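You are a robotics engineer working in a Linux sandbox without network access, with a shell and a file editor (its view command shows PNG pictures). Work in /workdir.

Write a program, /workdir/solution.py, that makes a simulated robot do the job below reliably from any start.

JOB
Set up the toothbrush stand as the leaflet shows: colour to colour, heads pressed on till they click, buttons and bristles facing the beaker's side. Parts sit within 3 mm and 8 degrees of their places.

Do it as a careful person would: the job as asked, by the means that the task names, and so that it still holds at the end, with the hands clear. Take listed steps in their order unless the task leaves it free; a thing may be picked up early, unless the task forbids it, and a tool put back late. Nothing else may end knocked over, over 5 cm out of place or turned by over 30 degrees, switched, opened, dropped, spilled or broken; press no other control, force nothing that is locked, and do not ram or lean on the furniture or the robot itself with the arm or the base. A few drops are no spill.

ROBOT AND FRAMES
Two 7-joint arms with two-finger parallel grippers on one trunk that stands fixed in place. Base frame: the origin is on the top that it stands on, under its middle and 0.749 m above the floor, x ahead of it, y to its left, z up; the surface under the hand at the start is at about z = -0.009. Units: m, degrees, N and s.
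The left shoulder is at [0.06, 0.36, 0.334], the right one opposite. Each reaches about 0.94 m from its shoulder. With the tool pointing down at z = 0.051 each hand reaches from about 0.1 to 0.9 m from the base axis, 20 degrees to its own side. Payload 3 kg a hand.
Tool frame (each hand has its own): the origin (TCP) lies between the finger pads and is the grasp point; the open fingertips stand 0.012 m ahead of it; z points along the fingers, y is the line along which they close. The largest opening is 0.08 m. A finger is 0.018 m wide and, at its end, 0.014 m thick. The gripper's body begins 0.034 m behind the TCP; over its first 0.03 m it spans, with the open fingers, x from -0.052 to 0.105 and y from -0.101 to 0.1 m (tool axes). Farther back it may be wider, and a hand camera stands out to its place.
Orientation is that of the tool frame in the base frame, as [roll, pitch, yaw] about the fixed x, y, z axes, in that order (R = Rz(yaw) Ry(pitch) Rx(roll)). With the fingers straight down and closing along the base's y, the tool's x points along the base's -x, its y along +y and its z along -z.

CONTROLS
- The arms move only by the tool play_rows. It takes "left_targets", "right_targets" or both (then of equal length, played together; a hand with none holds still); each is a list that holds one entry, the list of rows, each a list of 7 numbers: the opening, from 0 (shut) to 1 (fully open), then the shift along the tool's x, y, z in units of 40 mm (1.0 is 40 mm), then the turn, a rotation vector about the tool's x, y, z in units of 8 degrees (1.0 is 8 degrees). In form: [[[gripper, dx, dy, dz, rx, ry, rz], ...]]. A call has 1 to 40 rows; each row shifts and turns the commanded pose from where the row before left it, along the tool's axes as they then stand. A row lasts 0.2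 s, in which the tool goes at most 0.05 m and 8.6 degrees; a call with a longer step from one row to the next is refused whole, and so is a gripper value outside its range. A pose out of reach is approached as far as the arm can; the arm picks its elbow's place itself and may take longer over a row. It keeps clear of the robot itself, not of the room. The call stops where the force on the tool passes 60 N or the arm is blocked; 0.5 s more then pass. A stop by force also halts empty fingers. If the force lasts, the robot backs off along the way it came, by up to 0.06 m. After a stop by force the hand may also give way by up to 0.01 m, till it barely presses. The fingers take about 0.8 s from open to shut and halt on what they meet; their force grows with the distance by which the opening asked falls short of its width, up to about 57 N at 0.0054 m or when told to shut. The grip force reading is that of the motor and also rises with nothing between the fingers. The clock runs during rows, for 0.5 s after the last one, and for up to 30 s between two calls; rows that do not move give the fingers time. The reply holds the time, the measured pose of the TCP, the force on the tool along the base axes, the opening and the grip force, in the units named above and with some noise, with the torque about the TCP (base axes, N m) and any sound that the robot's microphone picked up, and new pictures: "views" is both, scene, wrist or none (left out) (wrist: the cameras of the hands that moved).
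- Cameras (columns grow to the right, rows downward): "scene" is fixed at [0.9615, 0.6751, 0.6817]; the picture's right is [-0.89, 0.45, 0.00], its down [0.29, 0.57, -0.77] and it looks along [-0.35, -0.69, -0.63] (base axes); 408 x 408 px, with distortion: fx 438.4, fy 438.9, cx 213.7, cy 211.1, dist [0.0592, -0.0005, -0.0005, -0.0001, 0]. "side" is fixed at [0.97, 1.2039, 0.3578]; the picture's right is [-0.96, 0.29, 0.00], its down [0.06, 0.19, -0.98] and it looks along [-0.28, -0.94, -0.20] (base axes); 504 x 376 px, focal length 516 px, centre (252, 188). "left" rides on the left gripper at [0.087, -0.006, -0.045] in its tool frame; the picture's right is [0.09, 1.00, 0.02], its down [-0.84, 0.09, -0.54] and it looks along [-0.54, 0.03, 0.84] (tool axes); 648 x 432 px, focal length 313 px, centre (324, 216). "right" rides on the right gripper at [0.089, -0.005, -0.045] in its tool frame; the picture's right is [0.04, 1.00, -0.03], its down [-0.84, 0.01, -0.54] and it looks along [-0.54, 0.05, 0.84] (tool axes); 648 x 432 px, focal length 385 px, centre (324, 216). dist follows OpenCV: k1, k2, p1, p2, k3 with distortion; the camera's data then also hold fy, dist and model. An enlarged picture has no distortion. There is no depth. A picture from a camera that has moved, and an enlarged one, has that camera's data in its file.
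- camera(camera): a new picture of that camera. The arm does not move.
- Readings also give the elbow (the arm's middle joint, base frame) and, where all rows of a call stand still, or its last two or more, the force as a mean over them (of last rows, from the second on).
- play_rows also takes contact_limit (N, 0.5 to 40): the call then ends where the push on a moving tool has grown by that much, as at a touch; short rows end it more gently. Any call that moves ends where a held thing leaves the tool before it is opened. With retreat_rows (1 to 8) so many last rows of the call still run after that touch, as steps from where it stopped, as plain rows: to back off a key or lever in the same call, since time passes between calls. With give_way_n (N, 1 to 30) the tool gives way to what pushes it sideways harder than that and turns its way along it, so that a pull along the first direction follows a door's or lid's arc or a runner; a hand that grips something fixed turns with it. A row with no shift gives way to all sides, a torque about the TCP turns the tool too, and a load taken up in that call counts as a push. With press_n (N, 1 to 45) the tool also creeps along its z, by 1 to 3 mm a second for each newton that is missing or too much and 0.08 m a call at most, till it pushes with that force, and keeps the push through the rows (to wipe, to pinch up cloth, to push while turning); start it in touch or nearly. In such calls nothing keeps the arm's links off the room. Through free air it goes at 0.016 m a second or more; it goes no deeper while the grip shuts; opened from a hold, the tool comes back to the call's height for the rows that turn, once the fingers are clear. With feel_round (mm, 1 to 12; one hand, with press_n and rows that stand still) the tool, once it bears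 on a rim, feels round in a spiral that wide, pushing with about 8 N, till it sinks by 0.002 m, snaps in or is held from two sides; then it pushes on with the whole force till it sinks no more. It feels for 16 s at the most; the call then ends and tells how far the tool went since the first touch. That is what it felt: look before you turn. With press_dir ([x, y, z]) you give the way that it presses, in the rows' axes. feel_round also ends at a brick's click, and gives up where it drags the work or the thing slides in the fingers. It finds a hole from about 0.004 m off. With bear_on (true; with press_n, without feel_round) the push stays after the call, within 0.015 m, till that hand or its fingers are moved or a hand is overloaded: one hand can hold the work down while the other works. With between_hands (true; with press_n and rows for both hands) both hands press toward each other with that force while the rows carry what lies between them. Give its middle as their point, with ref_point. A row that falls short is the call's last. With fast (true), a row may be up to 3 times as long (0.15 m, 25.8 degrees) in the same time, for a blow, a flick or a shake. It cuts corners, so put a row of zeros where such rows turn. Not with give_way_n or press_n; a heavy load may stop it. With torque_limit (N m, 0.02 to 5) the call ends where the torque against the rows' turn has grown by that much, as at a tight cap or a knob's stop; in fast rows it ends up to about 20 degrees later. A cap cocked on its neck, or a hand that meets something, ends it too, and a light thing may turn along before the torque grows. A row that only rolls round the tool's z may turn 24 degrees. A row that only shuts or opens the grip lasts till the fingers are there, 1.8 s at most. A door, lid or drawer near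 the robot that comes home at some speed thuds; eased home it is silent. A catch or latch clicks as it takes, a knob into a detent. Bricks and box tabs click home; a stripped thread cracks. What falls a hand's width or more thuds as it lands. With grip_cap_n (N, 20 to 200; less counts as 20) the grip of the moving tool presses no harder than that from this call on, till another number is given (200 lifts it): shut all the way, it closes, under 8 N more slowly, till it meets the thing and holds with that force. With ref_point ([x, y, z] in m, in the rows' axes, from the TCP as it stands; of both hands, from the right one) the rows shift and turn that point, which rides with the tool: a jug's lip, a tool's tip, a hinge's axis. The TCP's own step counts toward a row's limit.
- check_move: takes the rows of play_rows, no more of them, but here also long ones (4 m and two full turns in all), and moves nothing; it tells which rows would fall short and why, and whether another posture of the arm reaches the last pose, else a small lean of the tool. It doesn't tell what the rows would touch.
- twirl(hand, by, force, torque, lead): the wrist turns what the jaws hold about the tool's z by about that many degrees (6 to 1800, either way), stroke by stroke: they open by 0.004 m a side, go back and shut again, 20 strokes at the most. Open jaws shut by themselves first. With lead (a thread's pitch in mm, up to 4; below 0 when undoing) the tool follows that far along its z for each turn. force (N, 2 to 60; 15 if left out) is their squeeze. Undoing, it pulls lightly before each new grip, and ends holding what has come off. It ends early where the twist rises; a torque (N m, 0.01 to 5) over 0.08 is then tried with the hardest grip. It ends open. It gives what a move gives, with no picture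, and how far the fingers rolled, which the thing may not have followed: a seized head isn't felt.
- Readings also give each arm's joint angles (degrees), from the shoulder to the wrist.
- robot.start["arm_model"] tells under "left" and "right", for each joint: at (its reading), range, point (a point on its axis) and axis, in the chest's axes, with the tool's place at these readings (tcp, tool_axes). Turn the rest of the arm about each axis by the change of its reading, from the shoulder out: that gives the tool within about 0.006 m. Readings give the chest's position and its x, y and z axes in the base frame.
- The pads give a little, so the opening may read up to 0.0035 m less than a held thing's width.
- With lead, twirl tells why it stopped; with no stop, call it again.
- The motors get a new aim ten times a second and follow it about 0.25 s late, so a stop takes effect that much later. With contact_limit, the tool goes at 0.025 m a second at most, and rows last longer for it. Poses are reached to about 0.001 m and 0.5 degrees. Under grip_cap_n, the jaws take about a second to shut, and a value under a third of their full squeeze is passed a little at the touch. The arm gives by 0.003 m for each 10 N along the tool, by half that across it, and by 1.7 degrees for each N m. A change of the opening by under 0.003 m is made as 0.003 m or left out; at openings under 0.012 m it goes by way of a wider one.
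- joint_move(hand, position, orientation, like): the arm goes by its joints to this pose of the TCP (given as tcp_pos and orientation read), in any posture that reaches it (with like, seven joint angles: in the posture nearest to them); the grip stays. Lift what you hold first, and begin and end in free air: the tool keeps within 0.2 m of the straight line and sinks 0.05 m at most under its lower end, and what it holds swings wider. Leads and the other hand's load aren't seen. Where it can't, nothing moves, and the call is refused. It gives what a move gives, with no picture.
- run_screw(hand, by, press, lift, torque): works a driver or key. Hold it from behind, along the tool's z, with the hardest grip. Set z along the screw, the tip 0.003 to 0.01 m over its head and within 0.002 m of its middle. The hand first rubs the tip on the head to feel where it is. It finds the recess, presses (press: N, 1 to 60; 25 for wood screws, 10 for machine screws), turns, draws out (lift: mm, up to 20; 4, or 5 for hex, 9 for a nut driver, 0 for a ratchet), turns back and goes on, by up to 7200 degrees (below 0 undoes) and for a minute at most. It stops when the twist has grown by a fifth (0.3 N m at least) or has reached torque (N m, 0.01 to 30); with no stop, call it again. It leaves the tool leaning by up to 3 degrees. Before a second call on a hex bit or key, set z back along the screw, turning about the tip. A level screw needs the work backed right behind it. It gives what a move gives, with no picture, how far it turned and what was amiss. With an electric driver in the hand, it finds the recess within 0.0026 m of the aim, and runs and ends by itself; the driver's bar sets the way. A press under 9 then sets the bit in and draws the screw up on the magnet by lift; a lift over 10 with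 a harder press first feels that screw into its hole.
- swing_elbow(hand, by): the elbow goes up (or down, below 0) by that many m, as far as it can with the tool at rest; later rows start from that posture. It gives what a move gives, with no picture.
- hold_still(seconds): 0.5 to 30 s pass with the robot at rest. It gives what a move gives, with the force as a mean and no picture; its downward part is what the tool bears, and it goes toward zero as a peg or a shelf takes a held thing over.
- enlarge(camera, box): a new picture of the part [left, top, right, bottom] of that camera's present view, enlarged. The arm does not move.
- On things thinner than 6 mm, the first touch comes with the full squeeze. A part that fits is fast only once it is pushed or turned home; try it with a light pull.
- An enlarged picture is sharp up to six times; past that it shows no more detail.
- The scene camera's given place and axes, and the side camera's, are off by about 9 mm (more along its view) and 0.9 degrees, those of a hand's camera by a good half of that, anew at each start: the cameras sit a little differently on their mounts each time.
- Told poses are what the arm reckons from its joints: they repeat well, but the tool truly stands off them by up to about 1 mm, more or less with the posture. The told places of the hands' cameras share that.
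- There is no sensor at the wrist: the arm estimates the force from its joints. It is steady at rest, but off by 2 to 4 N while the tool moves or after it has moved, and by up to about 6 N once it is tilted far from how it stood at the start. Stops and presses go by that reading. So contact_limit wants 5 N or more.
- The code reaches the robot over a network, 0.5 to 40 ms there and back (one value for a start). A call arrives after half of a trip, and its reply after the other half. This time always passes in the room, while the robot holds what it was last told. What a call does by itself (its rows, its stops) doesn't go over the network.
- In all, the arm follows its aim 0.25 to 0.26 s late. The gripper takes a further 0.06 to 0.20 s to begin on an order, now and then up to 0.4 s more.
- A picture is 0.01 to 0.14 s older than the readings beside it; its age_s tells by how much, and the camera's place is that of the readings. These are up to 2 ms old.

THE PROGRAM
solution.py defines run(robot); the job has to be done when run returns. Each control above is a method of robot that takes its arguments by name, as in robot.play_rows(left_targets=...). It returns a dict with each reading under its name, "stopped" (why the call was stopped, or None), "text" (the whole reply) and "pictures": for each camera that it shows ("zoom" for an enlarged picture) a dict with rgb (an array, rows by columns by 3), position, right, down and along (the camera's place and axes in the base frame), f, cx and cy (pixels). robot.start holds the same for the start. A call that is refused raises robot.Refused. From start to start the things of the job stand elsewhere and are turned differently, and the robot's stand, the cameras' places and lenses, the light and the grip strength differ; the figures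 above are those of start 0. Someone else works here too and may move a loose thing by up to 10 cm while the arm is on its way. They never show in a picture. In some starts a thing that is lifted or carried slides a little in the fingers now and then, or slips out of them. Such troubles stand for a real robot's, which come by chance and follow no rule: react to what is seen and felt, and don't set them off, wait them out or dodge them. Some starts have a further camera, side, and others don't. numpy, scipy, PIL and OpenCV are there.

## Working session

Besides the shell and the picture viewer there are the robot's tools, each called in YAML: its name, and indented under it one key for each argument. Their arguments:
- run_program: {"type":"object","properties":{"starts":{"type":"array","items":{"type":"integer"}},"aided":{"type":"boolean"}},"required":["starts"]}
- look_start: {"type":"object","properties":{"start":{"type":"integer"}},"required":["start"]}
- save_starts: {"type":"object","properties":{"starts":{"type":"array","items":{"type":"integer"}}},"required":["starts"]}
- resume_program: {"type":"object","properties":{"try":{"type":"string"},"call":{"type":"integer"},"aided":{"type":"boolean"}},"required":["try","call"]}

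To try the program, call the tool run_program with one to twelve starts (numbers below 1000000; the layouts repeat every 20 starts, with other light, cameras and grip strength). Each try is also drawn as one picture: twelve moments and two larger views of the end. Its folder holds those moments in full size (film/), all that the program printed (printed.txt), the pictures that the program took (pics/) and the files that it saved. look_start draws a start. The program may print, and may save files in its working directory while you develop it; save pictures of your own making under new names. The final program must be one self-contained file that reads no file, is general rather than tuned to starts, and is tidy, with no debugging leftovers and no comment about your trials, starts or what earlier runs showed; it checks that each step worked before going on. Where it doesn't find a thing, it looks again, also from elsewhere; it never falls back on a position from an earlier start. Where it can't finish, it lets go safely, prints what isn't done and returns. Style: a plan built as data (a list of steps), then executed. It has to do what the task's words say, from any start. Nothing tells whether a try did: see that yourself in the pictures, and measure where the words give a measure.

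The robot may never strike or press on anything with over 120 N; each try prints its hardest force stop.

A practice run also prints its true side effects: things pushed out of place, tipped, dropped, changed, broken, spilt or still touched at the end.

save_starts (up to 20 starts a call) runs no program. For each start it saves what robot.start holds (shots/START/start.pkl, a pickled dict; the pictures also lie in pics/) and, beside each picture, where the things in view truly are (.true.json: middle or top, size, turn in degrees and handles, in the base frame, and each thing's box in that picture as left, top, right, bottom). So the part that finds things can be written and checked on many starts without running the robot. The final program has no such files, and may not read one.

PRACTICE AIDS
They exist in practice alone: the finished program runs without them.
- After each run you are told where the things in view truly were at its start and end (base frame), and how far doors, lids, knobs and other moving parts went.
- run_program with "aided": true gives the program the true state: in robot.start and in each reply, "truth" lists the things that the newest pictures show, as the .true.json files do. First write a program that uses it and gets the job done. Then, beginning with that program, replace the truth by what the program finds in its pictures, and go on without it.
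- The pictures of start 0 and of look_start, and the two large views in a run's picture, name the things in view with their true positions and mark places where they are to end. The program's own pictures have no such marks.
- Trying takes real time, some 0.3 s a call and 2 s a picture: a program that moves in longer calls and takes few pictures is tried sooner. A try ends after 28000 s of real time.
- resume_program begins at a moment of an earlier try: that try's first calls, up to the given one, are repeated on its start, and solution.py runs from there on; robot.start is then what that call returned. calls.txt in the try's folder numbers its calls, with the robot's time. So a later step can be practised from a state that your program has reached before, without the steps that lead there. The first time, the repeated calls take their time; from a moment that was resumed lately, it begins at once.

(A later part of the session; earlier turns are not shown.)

```bash
cd /workdir && ls && wc -l src/*.py dev/harness.py && cat build.sh sm.sh lg.sh && cat src/00_head.py src/10_shapes.py src/15_body.py
```

```text
build.sh
dev
lay.py
lg.sh
mont.py
pics
runs
shots
sm.sh
solution.py
src
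start0
v
vl.py
   87 src/00_head.py
  190 src/10_shapes.py
   14 src/15_body.py
  176 src/20_vision.py
  115 src/30_search.py
  286 src/35_scene.py
  166 src/40_hand.py
  186 src/50_plan.py
  462 src/60_job.py
   81 dev/harness.py
 1763 total
cd /workdir; cat src/*.py dev/harness.py $1 > solution.py; python3 -m pyflakes solution.py 2>/dev/null; python3 -c "import ast;ast.parse(open('solution.py').read())"
# summary of runs: sh sm.sh 014
for d in runs/$1_start*; do echo "== $d"; grep -h "SETBACK\|TRUTH\|JUDGE\|END\|Error\|resync\|detour\|unwind\|aside\|stopped\|lost\|thud" $d/log.txt | sed 's/toothbrush //;s/marker //;s/brush //;s/  */ /g' | cut -c1-${3:-150} | awk -v n=${2:-14} 'NR<=n||/JUDGE|END/'; done
f () 
{ 
    awk -v a=$2 -v b=$3 '{n=substr($1,2)+0; if($1!~/^\[/)n=p; p=n} n>=a&&n<=b' runs/$1/log.txt | sed 's/  */ /g' | cut -c1-140
}
f "$@"
"""Sets up the toothbrush stand: handles, marker rings, brush heads, beaker and toothpaste."""
import itertools
from collections import Counter, namedtuple
from contextlib import suppress

import cv2
import numpy as np
from scipy.optimize import least_squares
from scipy.spatial import cKDTree
from scipy.spatial.transform import Rotation

MM = 0.001
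UP = np.array([0.0, 0.0, 1.0])


class Setback(Exception):
    """A step did not go as planned."""


# ---------------------------------------------------------------- geometry

def unit(v):
    v = np.asarray(v, float)
    return v / np.maximum(np.linalg.norm(v, axis=-1, keepdims=True), 1e-12)


def wrap(angle, period=360.0):
    return (angle + period / 2) % period - period / 2


def heading(v):
    return np.degrees(np.arctan2(v[1], v[0]))


def angle_between(a, b):
    return np.degrees(np.arccos(np.clip(unit(a) @ unit(b), -1, 1)))


def frame(origin=(0, 0, 0), axes=np.eye(3)):
    pose = np.eye(4)
    pose[:3, :3], pose[:3, 3] = axes, origin
    return pose


def shift(x=0.0, y=0.0, z=0.0):
    return frame((x, y, z))


def turn(x=0.0, y=0.0, z=0.0):
    """The turn by a rotation vector in degrees."""
    return frame(axes=cv2.Rodrigues(np.radians([x, y, z], dtype=float))[0])


def turn_of(pose):
    return Rotation.from_matrix(pose[:3, :3]).as_rotvec(degrees=True)


def turns_between(poses, other):
    """By how many degrees each of some poses is turned against another."""
    return np.degrees(np.arccos(np.clip(((poses[..., :3, :3] * other[:3, :3]).sum((-2, -1)) - 1) / 2, -1, 1)))


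def upright(pose):
    return shift(*pose[:3, 3]) @ turn(z=heading(pose[:3, 0]))


def nudge(six):
    return shift(*six[:3]) @ turn(*six[3:6])


def carry(pose, points):
    return np.asarray(points) @ pose[:3, :3].T + pose[:3, 3]


def sized(factor):
    return np.diag([factor, factor, factor, 1.0])


def distance(a, b):
    return np.linalg.norm(np.subtract(a, b), axis=-1)


def ramp(x, low, high):
    return np.clip((x - low) / (high - low), 0, 1)


inverse = np.linalg.inv


# ---------------------------------------------------------------- shapes
# All shapes are in mm at their nominal size: z runs up from the foot, x is the way a part faces.

COLOURS = ("teal", "orange", "purple", "yellow")


class Loft:
    """A solid of oval sections (z, half depth, half width, drawn as an edge?), listed round its skin."""

    def __init__(self, sections, place=np.eye(4), bore=None):
        self.z, self.a, self.b, self.sharp = np.array(sections, float).T
        self.place, self.bore = place, bore
        self.outer = slice(0, int(np.argmax(self.z)) + 1)

    def point(self, i, t, angle):
        z, a, b = (v[i] + t * (v[i + 1] - v[i]) for v in (self.z, self.a, self.b))
        return np.stack(np.broadcast_arrays(a * np.cos(angle), b * np.sin(angle), z), -1)

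    def facing(self, i, t, angle, eye):
        """The cosine between the skin's normal and the way to the eye."""
        here = self.point(i, t, angle)
        normal = np.cross(self.point(i, t, angle + 1e-4) - here, self.point(i, t + 1e-4, angle) - here)
        return (unit(normal * 1e8) * unit(eye - here)).sum(-1)

    def holds(self, points):
        x, y, z = np.moveaxis(carry(inverse(self.place), points), -1, 0)
        a, b = (np.interp(z, self.z[self.outer], v[self.outer], 1e-6, 1e-6) + 1e-6 for v in (self.a, self.b))
        inside = (x / a) ** 2 + (y / b) ** 2 < 0.94
        if self.bore:
            inside &= (z < self.bore[0]) | (np.hypot(x, y) > a - self.bore[1])
        return inside

    def edges(self, eye, pitch):
        """Points and directions of the outline and the sharp rims as seen from the eye."""
        eye = carry(inverse(self.place), eye)
        points, ahead = [], []
        sweep = np.linspace(0, 2 * np.pi, 145)
        last = len(self.z) - 1
        for i in range(last):
            count = int(abs(self.z[i + 1] - self.z[i]) / pitch + 0.5)
            if count == 0 or self.z[i + 1] < self.z[i]:
                continue
            t = (np.arange(count) + 0.5) / count
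            face = self.facing(i, t[:, None], sweep, eye)
            row, col = np.nonzero(face[:, 1:] * face[:, :-1] < 0)
            angle = sweep[col] + sweep[1] * face[row, col] / (face[row, col] - face[row, col + 1])
            points.append(self.point(i, t[row], angle))
            ahead.append(self.point(i, t[row] + 0.01, angle))
        for i in np.flatnonzero(self.sharp):
            angle = np.linspace(0, 2 * np.pi, max(16, int(np.pi * (self.a[i] + self.b[i]) / pitch)), False)
            sides = [(j, t) for j, t in ((i - 1, 1.0), (i, 0.0)) if 0 <= j < last]
            angle = angle[np.max([self.facing(j, t, angle, eye) for j, t in sides], 0) > 0]
            points.append(self.point(*sides[0], angle))
            ahead.append(self.point(*sides[0], angle + 0.01))
        points, ahead = (carry(self.place, np.concatenate(v)) for v in (points, ahead))
        return points, unit(ahead - points)

    def skin(self, pitch):
        found = []
        for i in range(len(self.z) - 1):
            length = np.hypot(self.z[i + 1] - self.z[i], self.b[i + 1] - self.b[i])
            for t in np.linspace(0, 1, int(length / pitch) + 1, False):
                radius = self.b[i] + t * (self.b[i + 1] - self.b[i])
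                count = 4 * int(1.6 * radius / pitch + 1.5)
                found.append(self.point(i, t, np.linspace(0, 2 * np.pi, count, False)))
        return carry(self.place, np.concatenate(found))


class Shape:
    """Solids, and lines printed on them (each a pair: points in order, their normals)."""

    def __init__(self, lofts, lines=(), pitch=2.0):
        self.lofts, self.lines, self.pitch = lofts, lines, pitch
        if lofts:
            self.skin = np.concatenate([loft.skin(4.0) for loft in lofts])
            self.height = self.skin[:, 2].max()

    def edges(self, eye):
        found = [loft.edges(eye, self.pitch) for loft in self.lofts]
        for points, normals in self.lines:
            seen = (unit(eye - points) * normals).sum(-1) > 0.12
            found.append((points[seen], unit(np.gradient(points, axis=0))[seen]))
        points, ways = (np.concatenate(v) for v in zip(*found))
        if self.lofts:
            steps = np.geomspace(0.7, self.height * 1.1 + 15, 36)
            rays = points[:, None] + unit(eye - points)[:, None] * steps[:, None]
            hidden = np.any([loft.holds(rays).any(1) for loft in self.lofts], 0)
            points, ways = points[~hidden], ways[~hidden]
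        return points, ways


def oval(x, y, a, b):
    angle = np.linspace(0, 2 * np.pi, int(1.2 * (a + b)), False)
    return np.stack([x + a * np.cos(angle), y + b * np.sin(angle), 0 * angle], -1), UP


def straight(start, end):
    return np.linspace(start, end, int(np.linalg.norm(np.subtract(end, start)) / 5)), UP


def sides(half_x, half_y, corner):
    """The four sides of a rectangle, short of its corners."""
    x, y = half_x - corner, half_y - corner
    return ([straight((s * half_x, -y, 0), (s * half_x, y, 0)) for s in (-1, 1)]
            + [straight((-x, s * half_y, 0), (x, s * half_y, 0)) for s in (-1, 1)])


def border(half_x, half_y, z=0.0, count=6, extent=0.85):
    """Points along the sides of a rectangle."""
    along = np.linspace(-extent, extent, count)
    return np.array([(s * half_x, t * half_y, z) for s in (-1, 1) for t in along]
                    + [(t * half_x, s * half_y, z) for s in (-1, 1) for t in along])


def circle(radius, z, count=8):
    angle = np.linspace(0, 2 * np.pi, count, False)
    return np.stack([radius * np.cos(angle), radius * np.sin(angle), 0 * angle + z], -1)


def grid(xs, ys, zs):
    return np.array(list(itertools.product(xs, ys, zs)), float)


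# The stand's frame lies in the middle of its top face, with x toward the beaker's side.
STAND_HALF = (68.0, 120.0)
STAND_HEIGHT = 28.0
SOCKETS = [(-40.0, y) for y in (-87.0, -29.0, 29.0, 87.0)]
WELLS = {"beaker": (30.0, -58.0, 27.6), "tube": (30.0, 58.0, 16.6)}
DEPTHS = {"handle": 19.8, "beaker": 11.3, "tube": 16.0}
STATIONS = {"ring": 118.0, "head": 127.3}
STAND = Shape([], [oval(x, y, 19.3, 21.3) for x, y in SOCKETS]
              + [oval(x, y, r, r) for x, y, r in WELLS.values()] + sides(*STAND_HALF, 16))

# A tray's frame lies in the middle of its rim, the leaflet's in the middle of its lower edge.
TRAY_HALF = (125.0, 100.0)
TRAY_RIM, TRAY_FLOOR = 9.5 * MM, 3.7 * MM
TRAY = Shape([], sides(*TRAY_HALF, 20))
TRAY_LEDGES = np.concatenate([border(125 - d, 100 - d, z, 80, 0.97) for d, z in ((0, 0), (2.2, 2), (4.3, 0), (5, -3))]
                             + [circle(2.5, z, 4) + (4.5, y, 0) for y in (-67, -22, 22, 67) for z in (-2, 2, 6)])
LEAFLET = Shape([], [straight((0, -205, 0), (0, 205, 0))] + [straight((0, y, 0), (-260, y, 0)) for y in (-210, 210)])
LEAFLET_SLOPE = 65.0


def printed(loft, z, angle):
    z, angle = np.broadcast_arrays(np.asarray(z, float), np.radians(angle))
    a, b = (np.interp(z, loft.z, v) for v in (loft.a, loft.b))
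    return (np.stack([a * np.cos(angle), b * np.sin(angle), z], -1),
            unit(np.stack([b * np.cos(angle), a * np.sin(angle), 0 * z], -1)))


def handle_shape():
    body = Loft([(0, 0, 0, 0), (0, 11.6, 13.2, 1), (6, 12.1, 13.8, 0), (62, 12.1, 13.8, 0), (85, 12, 13.6, 0),
                 (105, 10.8, 12.3, 0), (118, 9.3, 10.8, 1), (118, 5.5, 5.5, 1), (126, 5.5, 5.5, 1),
                 (127, 4.3, 4.3, 0), (127, 2.35, 2.35, 1), (146, 2.35, 2.35, 1), (147, 1.5, 1.5, 1), (147, 0, 0, 0)])
    panel = [printed(body, np.linspace(26.3, 98.2, 48), side) for side in (-34.8, 34.8)]
    panel += [printed(body, z, np.linspace(-34.8, 34.8, 10)) for z in (26.3, 98.2)]
    return Shape([body], panel, 1.5)


SHAPES = {
    "handle": handle_shape(),
    "ring": Shape([Loft([(0, 5.9, 5.9, 0), (0, 10, 10, 1), (0.5, 10.3, 10.3, 0), (8.5, 10.3, 10.3, 0),
                         (9, 10, 10, 1), (9, 6.7, 6.7, 1), (8, 5.9, 5.9, 1), (0, 5.9, 5.9, 0)], bore=(0, 4.3))],
                  pitch=1.0),
    "head": Shape([Loft([(0, 0, 0, 0), (0, 7.5, 7.5, 1), (22.4, 7.1, 7.1, 0), (40, 3.9, 3.9, 0), (58, 3.3, 3.3, 0)]),
                   Loft([(-3.5, 0, 0, 0), (-3.5, 5, 5, 1), (-1.3, 6.8, 6.8, 1), (3.2, 6.8, 6.8, 1),
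                         (3.2, 6.2, 6.2, 0), (10.6, 6.2, 6.2, 1), (10.6, 0, 0, 0)], shift(z=63.2) @ turn(y=90))],
                  pitch=1.0),
    "beaker": Shape([Loft([(0, 0, 0, 0), (0, 25.8, 25.8, 1), (75, 28.1, 28.1, 1), (75, 25.4, 25.4, 1),
                           (4, 23.3, 23.3, 0), (4, 0, 0, 0)], bore=(4, 2.6))]),
    "tube": Shape([Loft([(0, 0, 0, 0), (0, 14.7, 14.7, 1), (21.1, 14.7, 14.7, 1), (50, 12.7, 16.8, 0),
                         (80, 8.1, 19, 0), (117, 1.3, 21.8, 0), (124, 1.3, 22, 1), (124, 0, 0, 0)])]),
}

# What each part looks like: a paint ("own" is its colour), its weight, and points that show it from most sides.
LOOKS = {
    "handle": [("own", 1.0, grid([0], [0], [8, 18, 104, 112])), ("own", 0.4, grid([0], [-10, 10], [40, 60, 80])),
               ("own", -0.3, grid([0], [-24, 24], [30, 90])), ("own", -0.3, grid([0], [0], [-20, 142])),
               ("white", 0.2, [(0, 0, 124)])],
    "ring": [("own", 1.3, circle(8.2, 6)), ("own", -1.0, circle(18, 6)), ("hole", 0.2, [(0, 0, 8)])],
    "head": [("bristle", 0.9, grid([7], [-3, 3], [62, 66])), ("bristle", -0.4, [(-2, 0, 64), (0, 0, 40)]),
             ("white", 0.5, grid([0], [0], [8, 18, 28, 40, 66])), ("white", -0.4, circle(17, 22, 4))],
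    "beaker": [("ridge", 1.3, circle(26.8, 75, 16)), ("ridge", -0.5, circle(19, 75)), ("ridge", -0.5, circle(35, 75))],
    "tube": [("red", 0.8, grid([-8, 8], [-8, 8], [10])), ("white", 0.2, grid([0], [0], [60, 85, 110])),
             ("white", 0.4, grid([0], [-18, 18], [112, 121])), ("white", -0.4, grid([0], [-30, 30], [70, 118]))],
}
# How high a part's axis is when the part lies on its side.
LYING = {"handle": 12.1, "ring": 10.3, "head": 7.4, "beaker": 27.0, "tube": 14.7}


def hand_boxes(opening):
    """The low and high corners of boxes round the hand, in the tool's frame. The first six are its fingers."""
    h = opening / 2 / MM
    finger = np.array([[(-9.2, h, -5), (9.2, h + 14.5, 12.5)], [(-10, h + 7, -13), (10, h + 20, -5)],
                       [(-10.5, h + 10, -37), (10.5, h + 26.5, -13)]])
    body = [[(-20, -101, -45), (20, 101, -35)], [(-30, -104, -150), (30, 104, -45)], [(-53, -18, -80), (-26, 18, -38)],
            [(75, -22, -78), (112, 22, -38)], [(25, -14, -102), (85, 14, -62)], [(-50, -50, -280), (50, 50, -100)]]
    return MM * np.concatenate([finger, np.sort(finger * (1, -1, 1), 1), body])


def corners_of(box):
    return grid(*np.transpose(box))
```

```bash
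cd /workdir && cat src/20_vision.py src/30_search.py
```

```text
# ---------------------------------------------------------------- pictures

# A paint's hue, how far the hue may stray, and its least saturation.
PAINTS = {"teal": (172, 17, 0.34), "warm": (47, 34, 0.22), "purple": (280, 35, 0.13), "red": (355, 14, 0.4),
          "table": (200, 38, 0.15)}
HUES = {"teal": 175, "orange": 33, "purple": 275, "yellow": 55}


def sample(image, pixels):
    """The image's values at the given (column, row) places; zero outside it."""
    flat = pixels.reshape(-1, pixels.shape[-2], 2).astype(np.float32)
    return cv2.remap(image, flat, None, cv2.INTER_LINEAR).reshape(pixels.shape[:-1] + image.shape[2:])


class View:
    """A picture with the pose of its camera."""

    def __init__(self, picture, correction=np.eye(4), fingers=()):
        self.rgb = picture["rgb"]
        axes = Rotation.from_matrix(np.transpose([picture[k] for k in ("right", "down", "along")]))
        self.told = frame(picture["position"], axes.as_matrix())
        self.pose = self.told @ correction
        self.f = picture["f"]
        self.centre = np.array([picture["cx"], picture["cy"]]) - 0.5
        self.size = np.array(self.rgb.shape[1::-1])
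        self.fingers = fingers
        self._slopes, self._paints = None, {}
        self.hide(np.zeros((0, 3)))

    def hide(self, points, walls=()):
        """Notes at each pixel from what depth on the fingers, the points and the walls cover the view."""
        def fill(solids):
            for corners in solids:
                seen = carry(inverse(self.pose), corners)
                cv2.fillConvexPoly(self.cover, cv2.convexHull(self.pixels(seen).astype(np.int32)), seen[:, 2].mean())

        self.cover = np.full(self.rgb.shape[:2], 9, np.float32)
        fill(walls)
        seen = carry(inverse(self.pose), points)
        seen = seen[(seen[:, 2] > 0.02) & self.shows(self.pixels(seen), -40)]
        seen = seen[np.argsort(-seen[:, 2])]
        for pixel, depth in zip(np.round(self.pixels(seen)).astype(int).tolist(), seen[:, 2].tolist()):
            cv2.circle(self.cover, pixel, round(self.f * 3 * MM / depth), depth, -1)
        fill(self.fingers)

    def sees(self, seen):
        """Which of some points, given in the camera's frame, are in the picture and not covered."""
        pixels = self.pixels(seen)
        column, row = np.clip(np.round(pixels), 0, self.size - 1).astype(int).T
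        return self.shows(pixels) & (seen[:, 2] > 0.02) & (seen[:, 2] < self.cover[row, column] + 4 * MM)

    def hsv(self, balance):
        rgb = cv2.GaussianBlur(self.rgb.astype(np.float32), (0, 0), 0.7)
        return cv2.cvtColor((rgb + 4) * np.float32(balance / 255), cv2.COLOR_RGB2HSV)

    def paint(self, name, balance):
        """How much each pixel, up to 1, looks like the named paint."""
        if name not in self._paints:
            self._paints[name] = self._paint(name, balance).astype(np.float32)
        return self._paints[name]

    def _paint(self, name, balance):
        if name == "pale":
            red = cv2.GaussianBlur(self.rgb[..., 0].astype(np.float32), (0, 0), 0.7)
            usual, light = np.percentile(red[::4, ::4], (50, 99))
            return np.clip((red - usual) / (light - usual + 1), -0.2, 1) - 0.3
        hue, strength, value = cv2.split(self.hsv(balance))
        if name == "white":
            level = value * (1 - strength)
            dark, light = np.percentile(level[::3, ::3], (35, 99.7))
            return ramp(level, dark, 0.5 * (dark + light)) * ramp(strength, 0.3, 0.18)
        if name == "ridge":
            rise = cv2.morphologyEx(np.log(value + 0.1), cv2.MORPH_TOPHAT, np.ones((9, 9)))
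            return cv2.dilate(ramp(rise, 0.05, 0.2) * ramp(np.abs(hue - 180), 70, 45), np.ones((3, 3)))
        if name == "hole":
            return ramp(cv2.morphologyEx(np.log(value + 0.1), cv2.MORPH_BLACKHAT, np.ones((15, 15))), 0.05, 0.3)
        if name == "bristle":
            blue = strength * ramp(np.abs(hue - 204), 35, 20)
            return ramp(cv2.morphologyEx(blue, cv2.MORPH_TOPHAT, np.ones((21, 21))), 0.08, 0.26)
        middle, width, weakest = PAINTS[name]
        off = np.abs(wrap(hue - middle))
        like = ramp(off, width + 5, width - 5) * ramp(strength, weakest - 0.08, weakest + 0.08) * ramp(value, 0.05, 0.12)
        glare = ramp(np.median(self.rgb, -1), 225, 245)
        return np.maximum(like, glare * cv2.morphologyEx(like, cv2.MORPH_CLOSE, np.ones((int(self.f / 35) | 1,) * 2)))

    def pixels(self, points):
        """Pixels of points in the camera's frame."""
        return self.centre + self.f * points[..., :2] / np.maximum(points[..., 2:], 0.005)

    def project(self, points):
        return self.pixels(carry(inverse(self.pose), points))

    def shows(self, pixels, margin=3):
        return np.all((pixels > margin) & (pixels < self.size - 1 - margin), -1)

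    def slopes(self, pixels, normals):
        """How fast the colour changes along the normals, less what it changes across them."""
        if self._slopes is None:
            smooth = cv2.GaussianBlur(np.log(self.rgb.astype(np.float32) + 40), (0, 0), 1.0)
            self._slopes = [cv2.Sobel(smooth, -1, *order, scale=0.125) for order in ((1, 0), (0, 1))]
        gx, gy = (sample(g, pixels) for g in self._slopes)
        nx, ny = normals[..., :1], normals[..., 1:]
        along = np.linalg.norm(gx * nx + gy * ny, axis=-1)
        return np.maximum(along - np.linalg.norm(gy * nx - gx * ny, axis=-1), 0)


def outline(view, shape, to_camera):
    """The edge points of a shape that a view shows, with their pixels and their normals there."""
    points, ways = shape.edges(inverse(to_camera)[:3, 3])
    pixels = view.pixels(carry(to_camera, points))
    normals = unit(view.pixels(carry(to_camera, points + 0.05 * ways)) - pixels)[:, ::-1] * (1, -1)
    keep = view.sees(carry(to_camera, points))
    return points[keep], pixels[keep], normals[keep]


def edges_near(view, pixels, normals, reach, count=5):
    """The strongest edges of the picture along each normal: their offsets in pixels and weights."""
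    steps = np.arange(-int(reach) - 1, int(reach) + 2)
    slope = view.slopes(pixels[:, None] + normals[:, None] * steps[:, None], normals[:, None])
    before, here, after = slope[:, :-2], slope[:, 1:-1], slope[:, 2:]
    peak = np.where((here > before) & (here >= after), here, 0)
    offset = steps[1:-1] + np.clip(0.5 * (after - before) / np.maximum(2 * here - before - after, 1e-6), -1, 1)
    best = np.argsort(-peak, 1)[:, :count]
    peak, offset = np.take_along_axis(peak, best, 1), np.take_along_axis(offset, best, 1)
    return offset, peak ** 2 / (peak ** 2 + 0.04 ** 2)


def align(views, shape, to_camera, spread, reach, first=0.0):
    """Fits a shape's edges to those in pictures.

    to_camera(x, view) places the shape for the unknowns x, which are expected within spread of zero;
    reach is how far off the edges may be at first.
    Returns x, the share of the outline that lies on an edge, and the doubt left in x.
    """
    spread = np.asarray(spread, float)
    x, share, normal = np.zeros(len(spread)) + first, 0.0, np.eye(len(spread))
    for width in reach * np.array([1, 0.6, 0.3, 0.15, 0.05, 0]):
        rows = []
        for view in views:
            placed = to_camera(x * spread, view)
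            points, pixels, normals = outline(view, shape, placed)
            if len(points) < 8:
                continue
            per_metre = view.f / np.median(carry(placed, points)[:, 2])
            sigma = max(width * per_metre, 0.15 * MM * per_metre, 0.7)
            moved = [view.pixels(carry(to_camera((x + d) * spread, view), points)) for d in np.eye(len(x)) * 1e-3]
            jacobian = ((np.array(moved) - pixels) * normals).sum(-1).T * 1e3
            offset, weight = edges_near(view, pixels, normals, min(2.5 * sigma + 2, 120))
            rows.append((jacobian / sigma, offset / sigma, weight))
        if not rows:
            return 0 * x, 0.0, spread
        jacobian, offset, weight = (np.concatenate(v) for v in zip(*rows))
        step = np.zeros(len(x))
        for narrow in (1, 1, 1, 1.4, 1.4, 1.4) if width else (1,) * 5:
            pull = weight * np.exp(-0.5 * (narrow * (offset - (jacobian @ step)[:, None])) ** 2)
            total = pull.sum(1) + 1e-9
            trust = total / (total + 0.15)
            weighted = jacobian.T * trust * 0.25
            normal = weighted @ jacobian + np.eye(len(x))
            step = np.linalg.solve(normal, weighted @ ((pull * offset).sum(1) / total) - x)
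        x += step
        share = ((np.abs(offset - (jacobian @ step)[:, None]) < 2) & (weight > 0.2)).any(1).mean()
    return x * spread, share, np.sqrt(np.diag(inverse(normal))) * spread


def align_widely(views, shape, to_camera, spread, reach, tries, enough=0.85):
    """As align, from several first guesses; keeps the best."""
    guesses = np.random.default_rng(0).normal(size=(tries, len(spread)))
    best = align(views, shape, to_camera, spread, reach)
    for first in guesses:
        if best[1] >= enough:
            break
        best = max(best, align(views, shape, to_camera, spread, reach, first), key=lambda fit: fit[1])
    return best


# ---------------------------------------------------------------- searching

class Chart:
    """What several views agree on, as level maps of each paint."""

    def __init__(self, views, balance, low, high, cell):
        self.views, self.balance, self.cell = views, balance, cell
        self.low = np.array(low, float)
        self.counts = np.ceil((high - self.low) / cell).astype(int)
        self.clear = [np.float32(view.cover > 2) for view in views]
        self.paints, self.layers = {}, {}

    def layer(self, paint, z):
        key = paint, round(z / self.cell / 2)
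        if paint not in self.paints:
            self.paints[paint] = [np.dstack([view.paint(paint, self.balance) * clear, clear])
                                  for view, clear in zip(self.views, self.clear)]
        if key not in self.layers:
            plane = np.array([[0, self.cell, self.low[0]], [self.cell, 0, self.low[1]], [0, 0, z], [0, 0, 1]])
            total = 0
            for view, image in zip(self.views, self.paints[paint]):
                lens = np.array([[view.f, 0, view.centre[0]], [0, view.f, view.centre[1]], [0, 0, 1]])
                total = total + cv2.warpPerspective(image, lens @ inverse(view.pose)[:3] @ plane,
                                                    tuple(int(n) for n in self.counts[::-1]),
                                                    flags=cv2.INTER_LINEAR | cv2.WARP_INVERSE_MAP)
            self.layers[key] = total[..., 0] / (total[..., 1] + 0.3)
        return self.layers[key]

    def find(self, looks, scale, placings, count, apart):
        """The best places for a pattern, as pairs (score, pose).

        looks are triples (paint, weight, points in mm); each placing is tried at every cell of the chart.
        """
        rows, columns = self.counts
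        best, which = np.full((rows, columns), -9, np.float32), np.zeros((rows, columns), int)
        for k, placing in enumerate(placings):
            score = np.zeros_like(best)
            for paint, weight, points in looks:
                for x, y, z in carry(placing @ sized(scale), points):
                    i, j = round(x / self.cell), round(y / self.cell)
                    if abs(i) < rows and abs(j) < columns:
                        seen = self.layer(paint, z)[max(i, 0):rows + min(i, 0), max(j, 0):columns + min(j, 0)]
                        score[max(-i, 0):rows - max(i, 0), max(-j, 0):columns - max(j, 0)] += weight / len(points) * seen
            which[score > best] = k
            best = np.maximum(best, score)
        best, found = cv2.GaussianBlur(best, (0, 0), 1.0), []
        for _ in range(count):
            i, j = np.unravel_index(np.argmax(best), best.shape)
            found.append((float(best[i, j]), shift(*self.low + np.array([i, j]) * self.cell) @ placings[which[i, j]]))
            cv2.circle(best, (int(j), int(i)), int(apart / self.cell), -9, -1)
        return found


def fit_stand(view, pose, scale, spread, reach, tries):
    x, share, _ = align_widely([view], STAND, lambda x, v: inverse(v.pose) @ pose @ nudge(x) @ sized(scale),
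                               spread, reach, tries, 0.92)
    return pose @ nudge(x), share


def find_stand(views, height):
    """The stand's rough pose and the size of a nominal mm, or None."""
    looks = [("pale", 0.7, border(58, 106)), ("pale", 0.3, np.r_[grid([-40], [-58, 0, 58], [0]), grid([0], [-20, 20, 60], [0])]),
             ("pale", -0.5, border(80, 136)), ("pale", -0.5, [(x + d, y + d, 0) for x, y in SOCKETS for d in (-4, 4)])]
    chart = Chart(views, np.ones(3), (0.1, -0.6), (0.9, 0.6), 0.004)
    for _, pose in chart.find(looks, MM, [shift(z=height) @ turn(z=a) for a in range(0, 360, 4)], 4, 0.04):
        def to_camera(x, view, pose=pose):
            k = 7 + 2 * views.index(view)
            return shift(*x[k:k + 2]) @ inverse(view.pose) @ pose @ nudge(x) @ sized(MM * (1 + x[6]))

        spread = [0.006, 0.006, 0.004, 0.1, 0.1, 2, 0.05] + [0.004] * (2 * len(views))
        x, share, _ = align_widely(views, STAND, to_camera, spread, 0.006, 8)
        if share > 0.6:
            return pose @ nudge(x), MM * (1 + x[6])
    return None


def sight_stand(views, pose, scale):
    """Triples (view, points on the stand, their pixels) for the views that show the stand well."""
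    sightings = []
    for view in views:
        seen, share = fit_stand(view, pose, scale, [0.008] * 3 + [0.7] * 3, 0.005, 25)
        points, pixels, _ = outline(view, STAND, inverse(view.pose) @ seen @ sized(scale))
        if share > 0.72 and len(points) > 100:
            sightings.append((view, points[::len(points) // 12], pixels[::len(points) // 12]))
    return sightings


def calibrate(sightings, touches, pose, scale):
    """The stand's pose, the size of a nominal mm and how each hand's camera truly sits.

    For each hand, sightings lists its views of the stand, and touches the height at which it felt its top.
    """
    spread = np.array([0.02, 0.02, 0.02, 5, 0.1] + ([0.004, 0.004, 0.007] + [0.5] * 3 + [0.5 * MM] * 3) * len(sightings))

    def stand(x):
        return shift(*pose[:3, 3] + x[:3]) @ turn(z=heading(pose[:3, 0]) + x[3])

    def misses(z):
        x, found = z * spread, [z]
        for own, triples in zip(x[5:].reshape(-1, 9), sightings):
            for view, points, pixels in triples:
                eye = shift(*own[6:]) @ view.told @ nudge(own)
                seen = carry(inverse(eye) @ stand(x), points * scale * (1 + x[4]))
                found.append(((view.pixels(seen) - pixels) * seen[:, 2:] / view.f / (0.6 * MM)).ravel())
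        found += [[(touch + own[8] - stand(x)[2, 3]) / (0.3 * MM)] for own, touch in zip(x[5:].reshape(-1, 9), touches)]
        return np.concatenate(found)

    result = least_squares(misses, np.zeros(len(spread)), loss="soft_l1", f_scale=2)
    note("calibration", [len(s) for s in sightings], result.fun.std().round(2), touches, stand(result.x * spread)[:3, 3] * 1e3)
    if np.percentile(np.abs(result.fun), 85) > 2.5:
        raise Setback("the views of the stand do not agree")
    x = result.x * spread
    return stand(x), scale * (1 + x[4]), [nudge(own) for own in x[5:].reshape(-1, 9)]
```

```bash
cd /workdir && cat src/35_scene.py
```

```text
# ---------------------------------------------------------------- the scene

class Part:
    """A loose part of the set. Its pose is None while its place is not known."""

    def __init__(self, kind, colour):
        self.kind, self.colour, self.shape = kind, colour, SHAPES[kind]
        self.pose, self.last, self.hue, self.seated = None, None, 44.0, False
        own = colour if colour in PAINTS else "warm"
        self.looks = [(own if paint == "own" else paint, weight, points) for paint, weight, points in LOOKS[kind]]

    def __str__(self):
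        return f"{self.kind} ({self.colour})" if self.colour else self.kind

    def tilt(self):
        return angle_between(self.pose[:3, 2], UP)

    def lose(self):
        self.last, self.pose, self.seated = self.pose[:3, 3], None, False

    def swap(self, other):
        self.pose, self.hue, other.pose, other.hue = other.pose, other.hue, self.pose, self.hue


class Scene:
    """What is known of the table: the stand, the parts, and the trays and leaflet that are in the way."""

    def __init__(self, parts, stand, scale, stand_views):
        self.parts, self.stand, self.scale = parts, stand, scale
        self.table = stand[2, 3] - STAND_HEIGHT * scale
        self.trays, self.walls, self.edge = [], [], None
        self.leaflet = self.spots = np.zeros((0, 3))
        top = grid(np.linspace(-66, 66, 34), np.linspace(-118, 118, 60), [0])
        holes = [(x, y, 16) for x, y in SOCKETS] + list(WELLS.values())
        self.top = scale * top[np.all([np.hypot(top[:, 0] - x, top[:, 1] - y) > r + 1 for x, y, r in holes], 0)]
        well = self.colour_at(stand_views, self.on_stand(circle(10, -8) + (*WELLS["beaker"][:2], 0)))
        self.balance = well[1] / (well * (0.95, 1, 1.14))
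        hues = [self.hue_at(stand_views, self.on_stand(oval(x, y, 17, 19)[0])) for x, y in SOCKETS]
        self.order = min(itertools.permutations(COLOURS),
                         key=lambda order: sum(wrap(hue - HUES[colour]) ** 2 for hue, colour in zip(hues, order)))

    def on_stand(self, points):
        return carry(self.stand @ sized(self.scale), points)

    def colour_at(self, views, points):
        found = [sample(view.rgb, view.project(points))[view.sees(carry(inverse(view.pose), points))] for view in views]
        found = np.concatenate(found + [np.full((1, 3), 255)]) + 4.0
        unclipped = 1.02 - ramp(found.max(1), 235, 255)
        return np.average(found / found.sum(1, keepdims=True), 0, unclipped)

    def hue_at(self, views, points):
        return cv2.cvtColor(np.float32([[self.colour_at(views, points) * self.balance]]), cv2.COLOR_RGB2HSV)[0, 0, 0]

    def seat(self, part):
        """The pose in which a part is to end."""
        if part.kind in STATIONS:
            return self.parts["handle", part.colour].pose @ shift(z=STATIONS[part.kind] * self.scale)
        place = WELLS[part.kind] if part.kind in WELLS else SOCKETS[self.order.index(part.colour)]
        return self.stand @ shift(*self.scale * np.array([*place[:2], -DEPTHS[part.kind]]))

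    def carries(self, part):
        return part.kind == "handle" and self.parts["ring", part.colour].seated

    def skin(self, part, pose=None):
        return carry(part.pose if pose is None else pose, part.shape.skin * self.scale)

    def middle(self, part, pose=None):
        return carry(part.pose if pose is None else pose, UP * part.shape.height * self.scale / 2)

    def known(self, *left_out):
        return [part for part in self.parts.values() if part.pose is not None and part not in left_out]

    def things(self, *left_out):
        """Points on everything that a touch could upset."""
        return np.concatenate([self.leaflet] + [self.skin(part) for part in self.known(*left_out)])

    def ledges(self):
        """Points on the trays' rims and pegs and on the stand's top."""
        return np.concatenate([carry(self.stand, self.top)] + [carry(tray, TRAY_LEDGES) for tray in self.trays])

    def ground(self, points):
        """The height of the table, tray or stand under each point."""
        height = np.full(np.shape(points)[:-1], self.table)
        surfaces = [(tray, TRAY_HALF, self.table + TRAY_FLOOR) for tray in self.trays]
        for placed, half, level in surfaces + [(self.stand @ sized(self.scale), STAND_HALF, self.stand[2, 3])]:
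            height[np.all(np.abs(carry(inverse(placed), points)[..., :2]) < half, -1)] = level
        return height

    def overview(self, views):
        self.cover(views)
        return Chart(views, self.balance, (-0.1, -0.8), (1.0, 0.8), 0.005)

    def find_leaflet(self, views):
        self.leaflet, self.walls = np.zeros((0, 3)), []
        across = np.linspace(-190, 190, 7)
        looks = [("pale", 1.0, np.r_[grid([-10], across, [0]), grid([-60, -120], [-190, 190], [0])]),
                 ("pale", -1.0, np.r_[grid([20], across, [0]), grid([-20, -60], [-235, 235], [0])])]
        placings = [shift(z=self.table + 0.004) @ turn(z=a) @ turn(y=LEAFLET_SLOPE) for a in range(-88, 90, 4)]
        score, pose = self.overview(views).find(looks, MM, placings, 1, 0.1)[0]

        def board(x):
            foot = shift(x[0], x[1]) @ frame(pose[:3, 3]) @ turn(z=x[2])
            return foot @ frame(axes=pose[:3, :3]) @ turn(y=x[3]) @ sized(MM * (1 + x[4]))

        if score > 0.3:
            x = align_widely(views, LEAFLET, lambda x, view: inverse(view.pose) @ board(x),
                             [0.01, 0.01, 3, 3, 0.04], 0.01, 2, 0.7)[0]
            self.leaflet = carry(board(x), grid(np.linspace(-300, 0, 21), np.linspace(-210, 210, 29), [2]))
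            self.walls = [self.leaflet]

    def find_trays(self, views):
        """Finds the trays in the views; those out of sight stay as they were last seen."""
        looks = [("table", 1.0, border(148, 120)), ("table", -1.0, border(102, 80)), ("pale", -0.5, border(60, 40))]
        placings = [shift(z=self.table + TRAY_RIM) @ turn(z=heading(self.stand[:3, 0]) + a) for a in range(-88, 90, 4)]
        taken, found = np.r_[self.leaflet, self.stand[None, :3, 3]][:, :2], []
        for _, pose in self.overview(views).find(looks, MM, placings, 4, 0.18):
            def tray(x, pose=pose):
                return pose @ shift(x[0], x[1]) @ turn(z=x[2]) @ np.diag([MM * (1 + x[3]), MM * (1 + x[4]), MM, 1])

            rim = carry(pose, border(*TRAY_HALF) * MM)
            in_view = np.mean([view.shows(view.project(rim)) for view in views]) > (0.75 if self.trays else 0.3)
            if in_view and len(found) < 2 and distance(taken, pose[:2, 3]).min() > 0.1:
                x, share, _ = align_widely(views, TRAY, lambda x, view: inverse(view.pose) @ tray(x),
                                           [0.01, 0.01, 4, 0.06, 0.06], 0.012, 4)
                note("tray", "%.2f" % share, tray(x)[:3, 3] * 1e3)
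                found += [tray(x)] * int(share > 0.6)
        kept = [old for old in self.trays if all(distance(old[:3, 3], new[:3, 3]) > 0.18 for new in found)]
        self.trays = (found + kept)[:2]

    def find_table(self, views):
        """Finds the table's outline and the bare places on it."""
        chart = self.overview(views)
        bare = cv2.erode(np.uint8(chart.layer("table", self.table) > 0.35), np.ones((5, 5)))
        labels = cv2.connectedComponents(bare)[1]
        bare = np.uint8(labels == np.argmax(np.bincount(labels.ravel(), bare.ravel())))
        self.edge = cv2.convexHull(np.float32(np.argwhere(bare) * chart.cell + chart.low))
        spots = np.argwhere(cv2.erode(bare, np.ones((13, 13)))[::6, ::6]) * 6 * chart.cell + chart.low
        self.spots = np.c_[spots, np.full(len(spots), self.table)]

    def fit(self, part, pose, views, spread, reach, tries=0, pivot=None):
        """The part's pose near the given one, and the share of its outline that the views confirm."""
        pivot = frame(self.middle(part, pose), pose[:3, :3]) if pivot is None else pivot
        local = inverse(pivot) @ pose
        slack = [0.6 * MM] * (2 * len(views) if len(views) > 1 else 0)

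        def to_camera(x, view):
            k = 6 + 2 * views.index(view)
            return shift(*x[k:k + 2]) @ inverse(view.pose) @ pivot @ nudge(x) @ local @ sized(self.scale)

        x, share, _ = align_widely(views, part.shape, to_camera, [*spread, *slack], reach, tries, 0.8)
        return pivot @ nudge(x) @ local, share

    def settle(self, part):
        """Takes a part that seems nearly upright to stand flat."""
        if part.tilt() < (6 if part.kind == "ring" else 2.5):
            flat = upright(part.pose)
            part.pose = shift(*self.middle(part) - self.middle(part, flat)) @ flat

    def cover(self, views, *left_out):
        points = np.concatenate([self.things(*left_out), carry(self.stand, self.top)])
        for view in views:
            view.hide(points, self.walls)

    def likeness(self, part, pose, views):
        """How well the paints agree with the part being in that pose."""
        total = 0.0
        for paint, weight, points in part.looks:
            points = carry(pose @ sized(self.scale), points)
            found = np.concatenate([sample(view.paint(paint, self.balance), view.project(points))
                                    [view.sees(carry(inverse(view.pose), points))] for view in views])
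            total += weight * found.sum() / (len(found) + 0.5)
        return total

    def panel_match(self, part, pose, views):
        """How well a handle's white panel is seen where that pose puts it."""
        points = carry(pose @ sized(self.scale), grid([11.5], [-5, 0, 5], [32, 42, 52, 62, 70, 93]))
        total = 0.0
        for view in views:
            square = max(0.0, unit(view.pose[:3, 3] - points.mean(0)) @ pose[:3, 0])
            own = sample(view.paint(part.looks[0][0], self.balance), view.project(points))
            total += square ** 0.5 * ((0.45 - own) * view.sees(carry(inverse(view.pose), points))).mean()
        return total

    def turned_away(self, part, pose, views):
        """Whether a handle's panel is seen to face another way than that pose says."""
        if part.kind != "handle":
            return False
        matches = [self.panel_match(part, pose @ turn(z=a), views) for a in range(0, 360, 20)]
        note("   panel %.2f" % (max(matches) - matches[0]))
        return max(matches) - matches[0] > 0.25

    def shown(self, part, pose, views, least=0.4):
        """Those of the views that show enough of a part, the sharpest first."""
        views = [view for view in views if view.sees(carry(inverse(view.pose), self.skin(part, pose))).mean() > least]
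        return sorted(views, key=lambda view: distance(view.pose[:3, 3], pose[:3, 3]) / view.f)

    def examine(self, part, pose, views):
        """Refines a guess of a part's pose; returns how convincing it is, and the pose."""
        lean = 5 if pose[2, 2] < 0.998 or part.kind in ("ring", "beaker") else 1
        spread = [0.003, 0.003, 0.002, lean, lean, 12]
        if part.kind == "handle" and len(views) > 1:
            pose = self.fit(part, pose, views, spread, 0.004)[0]
            pose = max((pose @ turn(z=a) for a in range(0, 360, 10)), key=lambda p: self.panel_match(part, p, views))
        pose, share = self.fit(part, pose, views, spread, 0.003, 8 if len(views) == 1 else 2)
        return share * min(1.0, self.likeness(part, pose, views) / 0.45), pose

    def placings(self, part, lying):
        """The ways in which a part may rest on the table, a tray or the stand."""
        turns = {"head": range(0, 360, 30), "tube": range(0, 180, 15)}.get(part.kind, [0])
        level = self.table + TRAY_FLOOR * 0.7
        if not lying:
            return [shift(z=level) @ turn(z=a) for a in turns]
        levels = [level, self.stand[2, 3]]
        side = [shift(z=z + LYING[part.kind] * self.scale) @ turn(z=a) @ turn(y=-90) @ turn(z=roll)
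                for z in levels for a in range(0, 360, 10) for roll in turns[::3]]
        return side + [shift(z=levels[1]) @ turn(z=a) for a in turns]

    def search(self, views, centre, closer, thorough):
        """Checks the loose parts round a place, then looks there for the missing ones; if thorough, also for fallen ones.

        closer(points, margin) gives an enlarged view of some points.
        """
        for part in self.known():
            self.cover(views, part)
            showing = self.shown(part, part.pose, views, 0.6)
            if not part.seated and len(showing) > 1 and self.examine(part, part.pose, showing[:4])[0] < 0.55:
                note("lost", part)
                part.lose()
        bands = self.on_stand(np.concatenate([oval(x, y, 17, 19)[0] for x, y in SOCKETS]))
        for lying, kind in itertools.product((False, True)[:1 + thorough], ("handle", "tube", "beaker", "head", "ring")):
            missing = [part for part in self.parts.values() if part.kind == kind and part.pose is None]
            if missing:
                for view in views:
                    view.hide(np.concatenate([self.things(), bands]), self.walls)
                chart = Chart(views, self.balance, centre[:2] - 0.28, centre[:2] + 0.28, 0.002)
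                refuted = []
                for part in missing:
                    self.find(part, chart, lying, closer, refuted if kind == "head" else [])
        for kind in ("handle", "ring"):
            orange, yellow = self.parts[kind, "orange"], self.parts[kind, "yellow"]
            if orange.hue > yellow.hue and not (orange.seated or yellow.seated):
                orange.swap(yellow)

    def vacant(self, part, pose):
        """Whether a part could be there: over the table, and in no other thing."""
        middle = self.middle(part, pose)
        return (cv2.pointPolygonTest(self.edge, middle[:2].tolist(), True) > -0.02
                and middle[2] > self.ground(middle) - 0.012 and np.all(distance(self.things(), middle) > 0.0035))

    def in_seat(self, part, views):
        """A guess (score, pose) that a part which was last seen near its seat is in it, if that looks likely."""
        if part.last is None or part.kind in STATIONS and not self.parts["handle", part.colour].seated:
            return []
        seat = self.seat(part) @ shift(z=14 * self.scale * (part.kind == "head"))
        poses = [seat @ turn(z=a) for a in range(0, 360, 20)]
        score, pose = max(((self.likeness(part, pose, views), pose) for pose in poses), key=lambda guess: guess[0])
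        return [(score, pose)] if score > 0.25 and distance(part.last, seat[:3, 3]) < 0.1 else []

    def find(self, part, chart, lying, closer, refuted):
        self.cover(chart.views)
        centred = shift(z=-part.shape.height * self.scale / 2)
        placings = [shift(*(p @ centred)[:2, 3]) @ p for p in self.placings(part, lying)]
        guesses = [(score, guess) for score, guess in chart.find(part.looks, self.scale, placings, 9, 0.014)
                   if score > 0.25 and self.vacant(part, guess)]
        for score, guess in self.in_seat(part, chart.views) + guesses[:5]:
            views = self.shown(part, guess, chart.views)[:4]
            if len(views) < 2 or score in refuted:
                continue
            quality, pose = self.examine(part, guess, views)
            note(" ", part, "%.2f" % score, "%.2f" % quality, pose[:3, 3] * 1e3, pose[2, 2].round(2))
            needed = 0.7
            if quality > 0.35 and (quality < 0.75 or lying or part.kind in STATIONS):
                close = closer(self.skin(part, pose), 0.015)
                self.cover([close])
                if self.shown(part, pose, [close]):
                    views, needed = [close], 0.6
                    quality, pose = self.examine(part, pose, views)
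                    note("     closer %.2f" % quality, pose[:3, 3] * 1e3, pose[2, 2].round(2))
            if quality > needed and self.vacant(part, pose):
                part.pose = pose
                self.settle(part)
                part.hue = self.hue_at(chart.views, carry(pose @ sized(self.scale), part.looks[0][2]))
                return
            refuted.append(score)
```

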